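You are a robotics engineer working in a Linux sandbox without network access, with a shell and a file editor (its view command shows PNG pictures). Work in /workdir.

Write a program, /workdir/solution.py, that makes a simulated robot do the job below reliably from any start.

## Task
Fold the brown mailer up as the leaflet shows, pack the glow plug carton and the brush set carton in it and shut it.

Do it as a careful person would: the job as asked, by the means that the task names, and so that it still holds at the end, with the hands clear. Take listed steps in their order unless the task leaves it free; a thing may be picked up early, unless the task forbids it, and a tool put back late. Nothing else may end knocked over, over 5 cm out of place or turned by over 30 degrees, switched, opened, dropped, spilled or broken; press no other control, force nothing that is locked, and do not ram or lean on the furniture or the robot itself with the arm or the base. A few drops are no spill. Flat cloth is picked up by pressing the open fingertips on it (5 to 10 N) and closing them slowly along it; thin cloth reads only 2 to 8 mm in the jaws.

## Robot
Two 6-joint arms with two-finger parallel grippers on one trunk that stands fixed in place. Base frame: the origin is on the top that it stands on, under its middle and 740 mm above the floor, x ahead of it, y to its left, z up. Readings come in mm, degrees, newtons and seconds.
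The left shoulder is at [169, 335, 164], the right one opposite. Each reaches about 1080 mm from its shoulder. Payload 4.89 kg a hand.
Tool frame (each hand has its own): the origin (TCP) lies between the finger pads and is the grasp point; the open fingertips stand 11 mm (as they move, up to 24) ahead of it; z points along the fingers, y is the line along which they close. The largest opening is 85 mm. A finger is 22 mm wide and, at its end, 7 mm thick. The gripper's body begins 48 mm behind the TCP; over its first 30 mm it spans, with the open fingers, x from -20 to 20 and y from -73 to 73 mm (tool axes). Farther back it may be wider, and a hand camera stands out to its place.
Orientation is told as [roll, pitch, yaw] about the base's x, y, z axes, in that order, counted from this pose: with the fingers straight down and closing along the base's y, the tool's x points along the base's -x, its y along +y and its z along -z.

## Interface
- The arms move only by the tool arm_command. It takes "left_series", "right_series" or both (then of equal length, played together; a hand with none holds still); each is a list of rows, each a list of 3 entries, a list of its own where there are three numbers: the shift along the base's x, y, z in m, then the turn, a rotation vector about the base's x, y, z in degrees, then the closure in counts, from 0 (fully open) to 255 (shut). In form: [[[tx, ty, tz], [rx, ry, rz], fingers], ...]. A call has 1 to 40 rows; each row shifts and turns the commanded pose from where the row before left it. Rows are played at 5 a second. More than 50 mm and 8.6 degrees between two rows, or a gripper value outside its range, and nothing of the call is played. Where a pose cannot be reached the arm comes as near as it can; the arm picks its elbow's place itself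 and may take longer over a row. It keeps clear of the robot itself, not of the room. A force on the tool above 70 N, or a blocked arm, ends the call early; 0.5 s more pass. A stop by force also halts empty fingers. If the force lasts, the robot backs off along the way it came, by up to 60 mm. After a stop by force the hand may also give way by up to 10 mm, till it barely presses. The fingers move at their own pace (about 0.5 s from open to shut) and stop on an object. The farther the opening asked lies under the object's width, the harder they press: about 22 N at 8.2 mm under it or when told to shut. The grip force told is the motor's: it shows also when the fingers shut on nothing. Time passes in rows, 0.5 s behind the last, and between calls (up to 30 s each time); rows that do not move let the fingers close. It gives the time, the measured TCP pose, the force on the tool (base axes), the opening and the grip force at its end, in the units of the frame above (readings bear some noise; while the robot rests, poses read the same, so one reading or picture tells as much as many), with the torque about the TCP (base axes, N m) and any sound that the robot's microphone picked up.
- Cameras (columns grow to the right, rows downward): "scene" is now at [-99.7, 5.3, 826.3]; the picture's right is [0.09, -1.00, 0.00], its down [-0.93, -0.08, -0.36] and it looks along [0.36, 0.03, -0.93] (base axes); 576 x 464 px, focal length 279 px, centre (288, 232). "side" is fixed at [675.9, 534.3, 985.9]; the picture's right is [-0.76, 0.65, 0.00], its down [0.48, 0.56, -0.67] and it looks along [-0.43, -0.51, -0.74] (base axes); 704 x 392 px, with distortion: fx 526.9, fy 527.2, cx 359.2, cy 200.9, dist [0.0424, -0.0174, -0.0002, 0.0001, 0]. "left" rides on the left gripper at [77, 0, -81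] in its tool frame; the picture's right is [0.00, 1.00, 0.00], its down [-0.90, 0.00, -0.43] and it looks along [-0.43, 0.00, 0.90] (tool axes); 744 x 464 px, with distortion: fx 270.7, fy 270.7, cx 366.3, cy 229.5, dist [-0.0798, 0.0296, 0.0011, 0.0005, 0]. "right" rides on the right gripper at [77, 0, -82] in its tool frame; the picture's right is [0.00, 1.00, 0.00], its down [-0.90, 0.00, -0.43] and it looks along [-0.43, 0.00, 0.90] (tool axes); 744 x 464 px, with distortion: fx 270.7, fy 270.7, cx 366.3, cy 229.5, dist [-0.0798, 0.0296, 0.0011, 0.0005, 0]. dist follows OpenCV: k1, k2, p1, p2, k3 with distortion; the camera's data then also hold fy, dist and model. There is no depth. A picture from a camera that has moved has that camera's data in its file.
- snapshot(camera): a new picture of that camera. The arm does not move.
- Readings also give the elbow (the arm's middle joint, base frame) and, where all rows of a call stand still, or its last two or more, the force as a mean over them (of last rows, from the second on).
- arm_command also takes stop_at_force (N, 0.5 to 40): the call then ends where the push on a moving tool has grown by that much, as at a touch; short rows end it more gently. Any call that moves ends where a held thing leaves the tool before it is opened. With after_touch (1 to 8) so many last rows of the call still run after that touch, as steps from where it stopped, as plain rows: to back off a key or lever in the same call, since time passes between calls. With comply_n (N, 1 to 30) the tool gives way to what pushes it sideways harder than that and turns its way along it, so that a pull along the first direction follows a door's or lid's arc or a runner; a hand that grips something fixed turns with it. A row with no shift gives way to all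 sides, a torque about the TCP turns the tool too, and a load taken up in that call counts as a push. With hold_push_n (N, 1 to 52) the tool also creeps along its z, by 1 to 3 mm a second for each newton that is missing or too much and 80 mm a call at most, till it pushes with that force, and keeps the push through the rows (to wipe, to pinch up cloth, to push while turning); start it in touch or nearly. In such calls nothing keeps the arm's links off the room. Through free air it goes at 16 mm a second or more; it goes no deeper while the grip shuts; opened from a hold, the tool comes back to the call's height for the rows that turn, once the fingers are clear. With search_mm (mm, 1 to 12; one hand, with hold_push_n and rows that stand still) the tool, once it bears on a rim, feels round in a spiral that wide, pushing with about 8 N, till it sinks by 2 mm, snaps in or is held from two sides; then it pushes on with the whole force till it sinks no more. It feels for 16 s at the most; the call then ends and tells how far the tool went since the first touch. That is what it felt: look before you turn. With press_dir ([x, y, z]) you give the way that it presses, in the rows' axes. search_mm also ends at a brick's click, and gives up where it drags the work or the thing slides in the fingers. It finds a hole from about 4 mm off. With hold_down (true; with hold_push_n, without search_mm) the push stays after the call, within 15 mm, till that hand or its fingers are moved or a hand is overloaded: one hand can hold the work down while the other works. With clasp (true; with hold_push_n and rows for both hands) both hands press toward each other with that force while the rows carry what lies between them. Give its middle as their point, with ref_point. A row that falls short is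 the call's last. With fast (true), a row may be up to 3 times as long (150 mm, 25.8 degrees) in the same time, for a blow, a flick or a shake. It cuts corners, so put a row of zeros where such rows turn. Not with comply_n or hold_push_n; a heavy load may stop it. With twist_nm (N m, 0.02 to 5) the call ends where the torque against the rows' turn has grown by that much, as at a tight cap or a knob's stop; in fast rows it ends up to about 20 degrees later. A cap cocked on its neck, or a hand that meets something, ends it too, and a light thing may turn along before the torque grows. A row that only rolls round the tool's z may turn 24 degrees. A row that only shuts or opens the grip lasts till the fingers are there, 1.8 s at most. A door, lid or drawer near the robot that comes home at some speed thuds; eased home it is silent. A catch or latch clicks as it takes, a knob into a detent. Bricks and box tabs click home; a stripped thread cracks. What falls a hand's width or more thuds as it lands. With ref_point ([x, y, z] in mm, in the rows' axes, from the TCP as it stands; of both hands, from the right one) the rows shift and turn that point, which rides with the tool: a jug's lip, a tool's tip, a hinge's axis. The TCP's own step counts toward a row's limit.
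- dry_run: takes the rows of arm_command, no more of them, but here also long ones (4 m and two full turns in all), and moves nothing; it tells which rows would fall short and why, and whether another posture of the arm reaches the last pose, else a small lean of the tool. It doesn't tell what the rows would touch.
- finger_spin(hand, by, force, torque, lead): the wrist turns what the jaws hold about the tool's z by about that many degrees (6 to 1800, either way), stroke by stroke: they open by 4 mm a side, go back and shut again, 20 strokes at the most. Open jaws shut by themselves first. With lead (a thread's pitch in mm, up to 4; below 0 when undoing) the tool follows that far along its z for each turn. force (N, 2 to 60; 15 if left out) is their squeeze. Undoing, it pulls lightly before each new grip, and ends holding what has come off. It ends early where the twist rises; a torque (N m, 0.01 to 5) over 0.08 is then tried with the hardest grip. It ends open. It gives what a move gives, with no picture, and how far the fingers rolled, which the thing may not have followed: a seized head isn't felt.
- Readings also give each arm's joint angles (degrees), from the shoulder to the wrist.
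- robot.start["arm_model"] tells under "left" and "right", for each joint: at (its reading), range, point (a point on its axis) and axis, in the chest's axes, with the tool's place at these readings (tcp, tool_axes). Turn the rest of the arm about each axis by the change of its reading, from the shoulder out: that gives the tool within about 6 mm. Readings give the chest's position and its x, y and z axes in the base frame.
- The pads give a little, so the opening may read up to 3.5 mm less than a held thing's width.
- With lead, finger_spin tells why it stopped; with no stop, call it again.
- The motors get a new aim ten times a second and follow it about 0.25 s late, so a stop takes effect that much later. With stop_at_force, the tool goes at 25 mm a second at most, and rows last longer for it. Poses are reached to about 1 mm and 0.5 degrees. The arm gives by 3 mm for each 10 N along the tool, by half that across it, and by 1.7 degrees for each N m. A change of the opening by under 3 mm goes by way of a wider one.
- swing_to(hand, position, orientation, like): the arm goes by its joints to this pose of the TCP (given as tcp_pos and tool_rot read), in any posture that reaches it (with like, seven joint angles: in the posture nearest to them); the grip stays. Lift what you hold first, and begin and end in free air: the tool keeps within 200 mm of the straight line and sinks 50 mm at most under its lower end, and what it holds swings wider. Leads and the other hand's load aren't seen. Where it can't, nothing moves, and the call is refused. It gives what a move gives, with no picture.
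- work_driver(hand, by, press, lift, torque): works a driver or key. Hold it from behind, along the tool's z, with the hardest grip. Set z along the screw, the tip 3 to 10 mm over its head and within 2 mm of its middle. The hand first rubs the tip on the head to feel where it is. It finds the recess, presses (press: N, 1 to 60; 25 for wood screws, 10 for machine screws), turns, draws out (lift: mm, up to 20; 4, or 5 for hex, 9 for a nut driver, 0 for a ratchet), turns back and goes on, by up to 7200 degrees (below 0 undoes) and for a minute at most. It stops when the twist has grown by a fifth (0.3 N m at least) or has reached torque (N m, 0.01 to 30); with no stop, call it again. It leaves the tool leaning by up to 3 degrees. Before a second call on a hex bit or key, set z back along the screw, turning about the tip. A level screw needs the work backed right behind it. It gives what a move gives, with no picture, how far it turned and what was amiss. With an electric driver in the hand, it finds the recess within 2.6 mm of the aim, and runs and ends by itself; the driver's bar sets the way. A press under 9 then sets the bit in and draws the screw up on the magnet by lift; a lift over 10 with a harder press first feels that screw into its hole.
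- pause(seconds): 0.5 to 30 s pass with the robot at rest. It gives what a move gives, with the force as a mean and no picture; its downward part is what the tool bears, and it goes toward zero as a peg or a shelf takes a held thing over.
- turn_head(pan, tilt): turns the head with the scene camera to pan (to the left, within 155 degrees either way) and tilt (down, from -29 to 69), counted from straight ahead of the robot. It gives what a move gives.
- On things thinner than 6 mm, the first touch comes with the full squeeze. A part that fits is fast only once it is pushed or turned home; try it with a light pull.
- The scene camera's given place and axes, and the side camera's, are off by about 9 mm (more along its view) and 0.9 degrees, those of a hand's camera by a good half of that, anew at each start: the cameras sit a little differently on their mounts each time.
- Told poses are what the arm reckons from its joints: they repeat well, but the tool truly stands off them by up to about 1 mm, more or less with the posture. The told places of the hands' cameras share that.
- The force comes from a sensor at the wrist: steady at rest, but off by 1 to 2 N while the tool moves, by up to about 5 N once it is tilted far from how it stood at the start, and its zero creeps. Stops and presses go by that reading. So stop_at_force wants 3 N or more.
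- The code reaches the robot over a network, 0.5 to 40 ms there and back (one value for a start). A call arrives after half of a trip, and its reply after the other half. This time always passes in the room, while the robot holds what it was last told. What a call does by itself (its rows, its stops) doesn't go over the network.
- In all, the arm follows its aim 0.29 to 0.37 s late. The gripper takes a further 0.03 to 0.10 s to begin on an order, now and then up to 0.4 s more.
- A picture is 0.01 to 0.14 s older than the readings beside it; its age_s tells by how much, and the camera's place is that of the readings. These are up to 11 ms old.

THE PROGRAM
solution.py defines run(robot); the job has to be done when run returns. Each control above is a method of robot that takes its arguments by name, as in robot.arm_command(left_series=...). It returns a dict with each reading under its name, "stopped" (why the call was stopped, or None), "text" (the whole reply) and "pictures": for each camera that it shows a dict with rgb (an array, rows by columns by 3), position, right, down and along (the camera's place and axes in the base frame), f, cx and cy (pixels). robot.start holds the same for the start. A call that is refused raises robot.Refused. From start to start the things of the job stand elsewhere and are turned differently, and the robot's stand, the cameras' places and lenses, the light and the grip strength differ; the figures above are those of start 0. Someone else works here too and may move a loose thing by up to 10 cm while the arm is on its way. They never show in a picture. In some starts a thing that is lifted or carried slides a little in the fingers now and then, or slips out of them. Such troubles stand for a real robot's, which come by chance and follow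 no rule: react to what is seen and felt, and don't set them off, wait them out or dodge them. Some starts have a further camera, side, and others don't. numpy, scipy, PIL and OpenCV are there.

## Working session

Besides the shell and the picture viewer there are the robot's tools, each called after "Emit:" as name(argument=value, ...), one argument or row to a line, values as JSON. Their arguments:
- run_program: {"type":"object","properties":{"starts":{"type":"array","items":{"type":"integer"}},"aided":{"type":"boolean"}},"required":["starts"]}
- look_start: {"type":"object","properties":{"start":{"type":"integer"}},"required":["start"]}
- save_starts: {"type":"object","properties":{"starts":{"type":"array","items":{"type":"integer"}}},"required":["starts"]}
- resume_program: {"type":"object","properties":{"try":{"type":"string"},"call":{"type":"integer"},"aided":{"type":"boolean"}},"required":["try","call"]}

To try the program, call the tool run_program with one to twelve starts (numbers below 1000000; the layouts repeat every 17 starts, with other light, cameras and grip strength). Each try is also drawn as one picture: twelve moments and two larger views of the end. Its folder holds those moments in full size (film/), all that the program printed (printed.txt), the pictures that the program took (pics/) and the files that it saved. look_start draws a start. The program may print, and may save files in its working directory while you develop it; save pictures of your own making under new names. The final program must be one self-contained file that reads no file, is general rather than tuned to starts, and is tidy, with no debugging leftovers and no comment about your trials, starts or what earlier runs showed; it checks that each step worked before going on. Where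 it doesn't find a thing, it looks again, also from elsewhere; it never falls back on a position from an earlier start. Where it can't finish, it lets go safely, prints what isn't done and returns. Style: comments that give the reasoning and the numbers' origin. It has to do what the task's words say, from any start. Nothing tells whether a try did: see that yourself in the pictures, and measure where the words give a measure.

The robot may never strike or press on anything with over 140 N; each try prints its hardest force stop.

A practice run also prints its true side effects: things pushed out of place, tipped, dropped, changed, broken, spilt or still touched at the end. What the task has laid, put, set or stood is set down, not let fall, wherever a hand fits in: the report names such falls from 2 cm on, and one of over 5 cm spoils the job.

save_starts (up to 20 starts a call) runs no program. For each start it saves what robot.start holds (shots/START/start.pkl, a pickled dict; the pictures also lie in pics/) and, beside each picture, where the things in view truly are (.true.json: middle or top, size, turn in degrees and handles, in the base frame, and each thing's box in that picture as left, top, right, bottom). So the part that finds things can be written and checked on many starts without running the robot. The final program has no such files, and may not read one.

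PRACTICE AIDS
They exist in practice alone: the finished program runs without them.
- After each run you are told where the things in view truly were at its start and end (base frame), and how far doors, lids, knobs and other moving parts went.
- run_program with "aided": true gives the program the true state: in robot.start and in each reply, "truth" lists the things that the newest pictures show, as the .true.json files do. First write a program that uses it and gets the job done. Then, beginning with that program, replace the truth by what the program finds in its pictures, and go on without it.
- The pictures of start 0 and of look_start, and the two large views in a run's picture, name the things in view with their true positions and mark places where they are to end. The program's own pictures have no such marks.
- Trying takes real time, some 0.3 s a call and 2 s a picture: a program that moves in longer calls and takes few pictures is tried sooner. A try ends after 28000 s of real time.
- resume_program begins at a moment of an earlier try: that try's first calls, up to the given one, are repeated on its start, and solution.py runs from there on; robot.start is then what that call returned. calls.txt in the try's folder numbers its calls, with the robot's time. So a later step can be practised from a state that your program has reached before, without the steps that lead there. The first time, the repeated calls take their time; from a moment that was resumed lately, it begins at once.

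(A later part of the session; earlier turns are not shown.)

Emit:
resume_program(
  try="095_start324",
  call=41,
)

```text
start 324: the program ran to its end; ended at 184 s after 66 calls; force stops 0; side effects: none; picture: runs/096_start324/film.png
truly, at the start (base frame, mm): brown mailer middle [244.0, 5.0, 2.0], turned 96.0 degrees; glow plug carton middle [192.0, -322.0, 9.0], turned 45.0 degrees; brown mailer inside top [240.0, 5.0, 3.0], turned 96.0 degrees; brush set carton middle [224.0, 393.0, 10.0], turned -39.0 degrees; brown mailer left front ear middle [341.0, -96.0, 2.0], turned to -0.0 degrees (shut 90.0, open 0.0); brown mailer front wall middle [329.0, 15.0, 2.0], turned to 0.0 degrees (shut 90.0, open 0.0); brown mailer left inner wall middle [266.0, -188.0, 2.0], turned to 0.0 degrees (shut 90.0, open 0.0); brown mailer left wall top middle [262.0, -153.0, 2.0], turned to 0.0 degrees (shut 90.0, open 0.0); brown mailer left outer wall middle [258.0, -117.0, 2.0], turned to -0.0 degrees (shut 90.0, open 0.0); brown mailer right front ear middle [316.0, 125.0, 2.0], turned to -0.0 degrees (shut 90.0, open 0.0); brown mailer left back ear middle [172.0, -115.0, 2.0], turned to 0.0 degrees (shut 90.0, open 0.0)
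truly, at the end (base frame, mm): brown mailer middle [244.0, 5.0, 2.0], turned 96.0 degrees; glow plug carton middle [339.0, 551.0, 9.0], turned -60.0 degrees; brown mailer inside top [240.0, 5.0, 3.0], turned 96.0 degrees; brush set carton middle [219.0, 650.0, 10.0], turned -40.0 degrees; brown mailer left inner wall middle [266.0, -188.0, 2.0], turned to 0.0 degrees (shut 90.0, open 0.0); brown mailer right front ear middle [316.0, 125.0, 2.0], turned to -0.0 degrees (shut 90.0, open 0.0); brown mailer right inner wall middle [222.0, 199.0, 2.0], turned to 0.0 degrees (shut 90.0, open 0.0); brown mailer left wall top middle [262.0, -153.0, 2.0], turned to 0.0 degrees (shut 90.0, open 0.0); brown mailer left front ear middle [341.0, -96.0, 2.0], turned to -0.0 degrees (shut 90.0, open 0.0); brown mailer right wall top middle [226.0, 164.0, 2.0], turned to 0.0 degrees (shut 90.0, open 0.0); brown mailer left outer wall middle [258.0, -117.0, 2.0], turned to -0.0 degrees (shut 90.0, open 0.0); brown mailer right outer wall middle [230.0, 128.0, 2.0], turned to -0.0 degrees (shut 90.0, open 0.0)
truly, parts that move: brown mailer left front ear turns from 90 (shut) to 0 (open) degrees: -0 at the start, -0 to -0 on the way, -0 at the end; brown mailer front wall turns from 90 (shut) to 0 (open) degrees: 0 at the start, 0 to 0 on the way, 0 at the end; brown mailer left inner wall turns from 90 (shut) to 0 (open) degrees: 0 at the start, 0 to 0 on the way, 0 at the end; brown mailer left wall top turns from 90 (shut) to 0 (open) degrees: 0 at the start, 0 to 0 on the way, 0 at the end; brown mailer left outer wall turns from 90 (shut) to 0 (open) degrees: -0 at the start, -0 to -0 on the way, -0 at the end; brown mailer right front ear turns from 90 (shut) to 0 (open)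 degrees: -0 at the start, -0 to -0 on the way, -0 at the end; brown mailer left back ear turns from 90 (shut) to 0 (open) degrees: 0 at the start, 0 to 0 on the way, 0 at the end; brown mailer right inner wall turns from 90 (shut) to 0 (open) degrees: 0 at the start, 0 to 0 on the way, 0 at the end
nudge [ 170.76913803 -404.86799277   41.80586081] right [ 188.19481949 -407.50632979   41.32820966] [ 234.85743002 -459.6848769    41.32820966]
Parking stage only: done.
```

```bash
cd /workdir; cp /tmp/solution_096.py solution.py; python3 -c "import solution; print('ok')"; awk 'length>135' solution.py | wc -l; grep -n "# dev\|print(\|stages\[:1\]" solution.py; diff /tmp/solution_095.py solution.py
```

```text
ok
0
1484:    def footprint(self, carton):
1494:        self.planner.room.arrange([self.footprint(carton) for carton in self.cartons if carton != handled],
1504:                print('Looking again:', trouble)
1867:                print('Trying again:', trouble)
2028:        print('The mailer is folded, packed and shut.')
2031:        print(f'Stopped because {trouble}. Not done: {", ".join(stage[0] for stage in stages)}.')
664a665,673
> def carton_drag(f, carton, direction, length, cam, lean):
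>     """The shut fingertips bear on the carton's top, 20 mm behind its leading edge, and draw it along: they
>     grip it better than the table does. They aim 3.5 mm too deep, for which the arm's give makes some 12 N."""
>     ahead, up = heading(direction), UP @ tool_axes(cam, vec(*lean[:2], 0))
>     touch = (abs(ahead) @ carton.size / 2 - 20) * ahead + (carton.size[2] + abs(up[:2]) @ (11, 7) - 3.5) * UP
>     start, end = (f.tip(touch + by * ahead, cam, 0, lean) for by in (0, length))
>     return [raised(start, 40), start, end, raised(end, 40)]
> 
> 
1321c1330
<         """The shoves that bring a carton from beside an arm's foot to where it can be picked up, best first."""
---
>         """The shoves and drags that bring a carton from beside an arm's foot to where it can be picked up, best first."""
1332,1337c1341,1347
<             for hand, cam, lean in itertools.product(HANDS, (90, -90, 0, 180), (0, 20, 35)):
<                 poses = carton_shove(f, carton, way, length, way + cam, lean * outward)
<                 for i, idle in enumerate(idle_poses(OTHER[hand])):
<                     margin = self.free_margin(hand, poses[:3], idle)[0]
<                     if margin > -8:
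<                         found.append((worth + min(margin, 10) - length / 20 - i / 2 - 2 * (cam % 180 == 0), hand, idle, poses))
---
>             for means, hand, cam, lean in itertools.product((carton_shove, carton_drag), HANDS, (90, -90, 0, 180), (0, 20, 35)):
>                 poses, idles = means(f, carton, way, length, way + cam, lean * outward), idle_poses(OTHER[hand])
>                 margins = [min(self.free_margin(hand, poses[:3], idle)[0], 10) - i / 2 for i, idle in enumerate(idles)]
>                 if max(margins) > -9:
>                     # A push is surer than friction, so a drag only wins where there is hardly room behind the carton.
>                     loss = length / 20 + 2 * (cam % 180 == 0) + 8 * (means is carton_drag)
>                     found.append((worth + max(margins) - loss, hand, idles[np.argmax(margins)], poses))
```

Emit:
run_program(
  starts=[341],
)

```text
start 341: the program ran to its end; ended at 838 s after 413 calls; force stops 0; side effects: none; picture: runs/097_start341/film.png
truly, at the start (base frame, mm): brown mailer middle [244.0, 5.0, 2.0], turned 96.0 degrees; glow plug carton middle [192.0, -322.0, 9.0], turned 45.0 degrees; brown mailer inside top [240.0, 5.0, 3.0], turned 96.0 degrees; brush set carton middle [224.0, 393.0, 10.0], turned -39.0 degrees; brown mailer left front ear middle [341.0, -96.0, 2.0], turned to -0.0 degrees (shut 90.0, open 0.0); brown mailer front wall middle [329.0, 15.0, 2.0], turned to 0.0 degrees (shut 90.0, open 0.0); brown mailer left inner wall middle [266.0, -188.0, 2.0], turned to 0.0 degrees (shut 90.0, open 0.0); brown mailer left wall top middle [262.0, -153.0, 2.0], turned to 0.0 degrees (shut 90.0, open 0.0); brown mailer left outer wall middle [258.0, -117.0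, 2.0], turned to -0.0 degrees (shut 90.0, open 0.0)
truly, at the end (base frame, mm): brown mailer middle [277.0, -107.0, 2.0], turned -108.0 degrees; glow plug carton middle [277.0, -104.0, 12.0], turned 72.0 degrees; brown mailer inside top [281.0, -108.0, 3.0], turned -108.0 degrees; brush set carton middle [279.0, -105.0, 31.0], turned -108.0 degrees; brown mailer right wall top middle [249.0, -190.0, 67.0], turned to 86.8 degrees (shut 90.0, open 0.0); brown mailer right back ear middle [277.0, -200.0, 32.0], turned to 89.5 degrees (shut 90.0, open 0.0); brown mailer right lid wing middle [253.0, -183.0, 40.0], turned to 89.1 degrees (shut 90.0, open 0.0); brown mailer right outer wall middle [248.0, -194.0, 34.0], turned to 89.6 degrees (shut 90.0, open 0.0); brown mailer right inner wall middle [251.0, -187.0, 35.0], turned to 92.5 degrees (shut 90.0, open 0.0); brown mailer back wall middle [328.0, -124.0, 34.0], turned to 91.2 degrees (shut 90.0, open 0.0); brown mailer lid middle [277.0, -107.0, 64.0], turned to 91.3 degrees (shut 90.0, open 0.0); brown mailer right front ear middle [221.0, -181.0, 33.0], turned to 89.5 degrees (shut 90.0, open 0.0); brown mailer left wall top middle [305.0, -24.0, 67.0], turned to 84.5 degrees (shut 90.0, open 0.0); brown mailer tuck flap middle [228.0, -91.0, 33.0], turned to 88.3 degrees (shut 90.0, open 0.0); brown mailer front wall middle [225.0, -90.0, 34.0], turned to 89.1 degrees (shut 90.0, open 0.0); brown mailer left back ear middle [333.0, -33.0, 32.0], turned to 89.5 degrees (shut 90.0, open 0.0)
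truly, parts that move: brown mailer left front ear turns from 90 (shut) to 0 (open) degrees: -0 at the start, -56 to 152 on the way, 89.5 at the end; brown mailer front wall turns from 90 (shut) to 0 (open) degrees: 0 at the start, 0 to 154.3 on the way, 89.1 at the end; brown mailer left inner wall turns from 90 (shut) to 0 (open) degrees: 0 at the start, -0.1 to 110.4 on the way, 94.8 at the end; brown mailer left wall top turns from 90 (shut) to 0 (open) degrees: 0 at the start, -0.1 to 98.8 on the way, 84.5 at the end; brown mailer left outer wall turns from 90 (shut) to 0 (open) degrees: -0 at the start, -0 to 90.4 on the way, 89.6 at the end; brown mailer right front ear turns from 90 (shut) to 0 (open) degrees: -0 at the start, -56 to 151.3 on the way, 89.5 at the end; brown mailer right inner wall turns from 90 (shut) to 0 (open) degrees: 0 at the start, 0 to 107.5 on the way, 92.5 at the end; brown mailer right wall top turns from 90 (shut) to 0 (open) degrees: 0 at the start, -0.8 to 99 on the way, 86.8 at the end
The mailer is folded, packed and shut.
```

View /workdir/runs/097_start341/film.png

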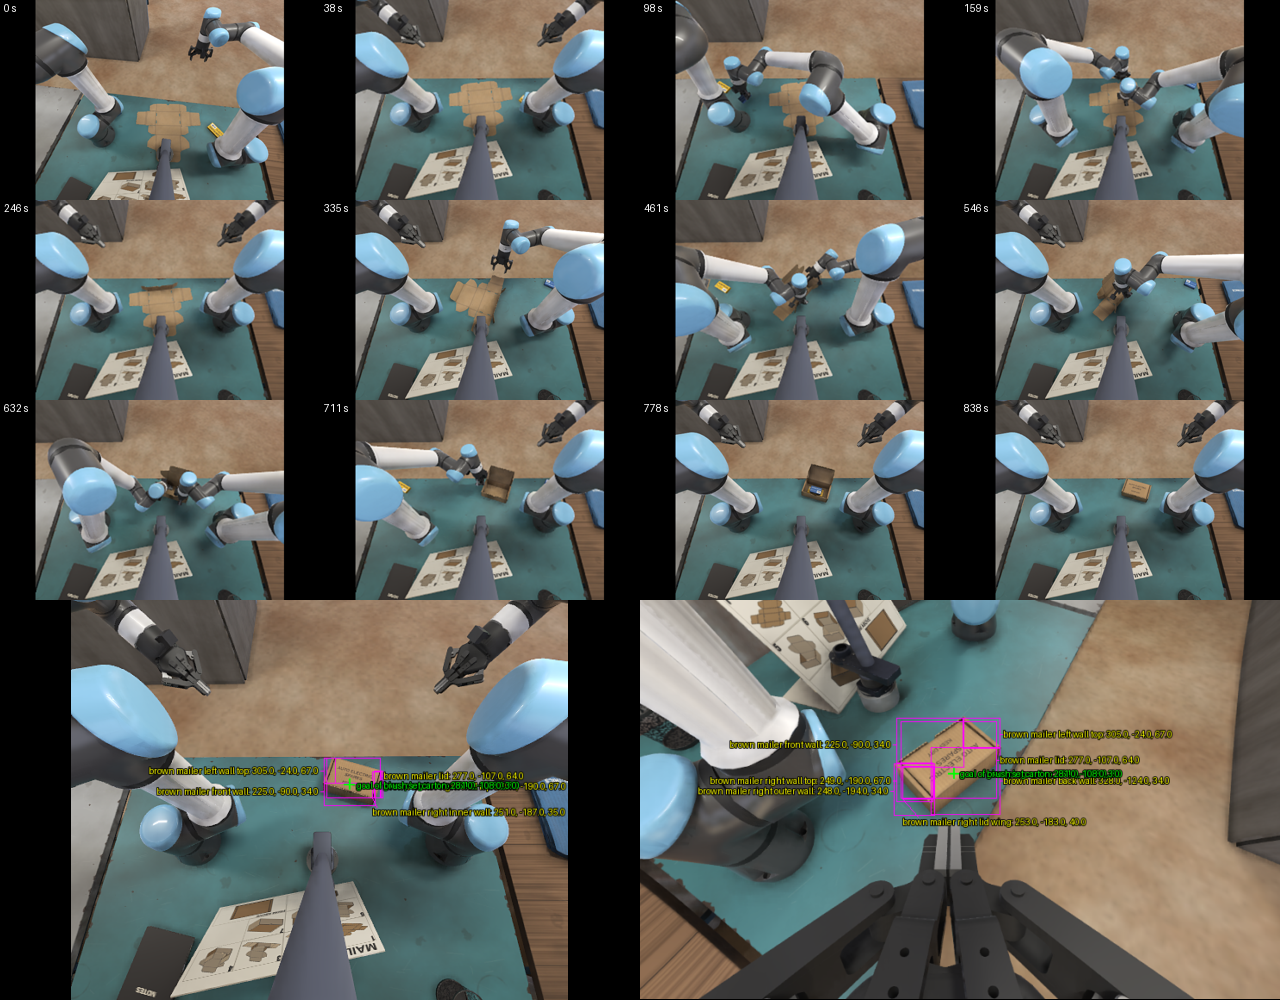

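```bash
cd /workdir; cmp solution.py runs/097_start341/solution.py && echo same
```

```text
same
```

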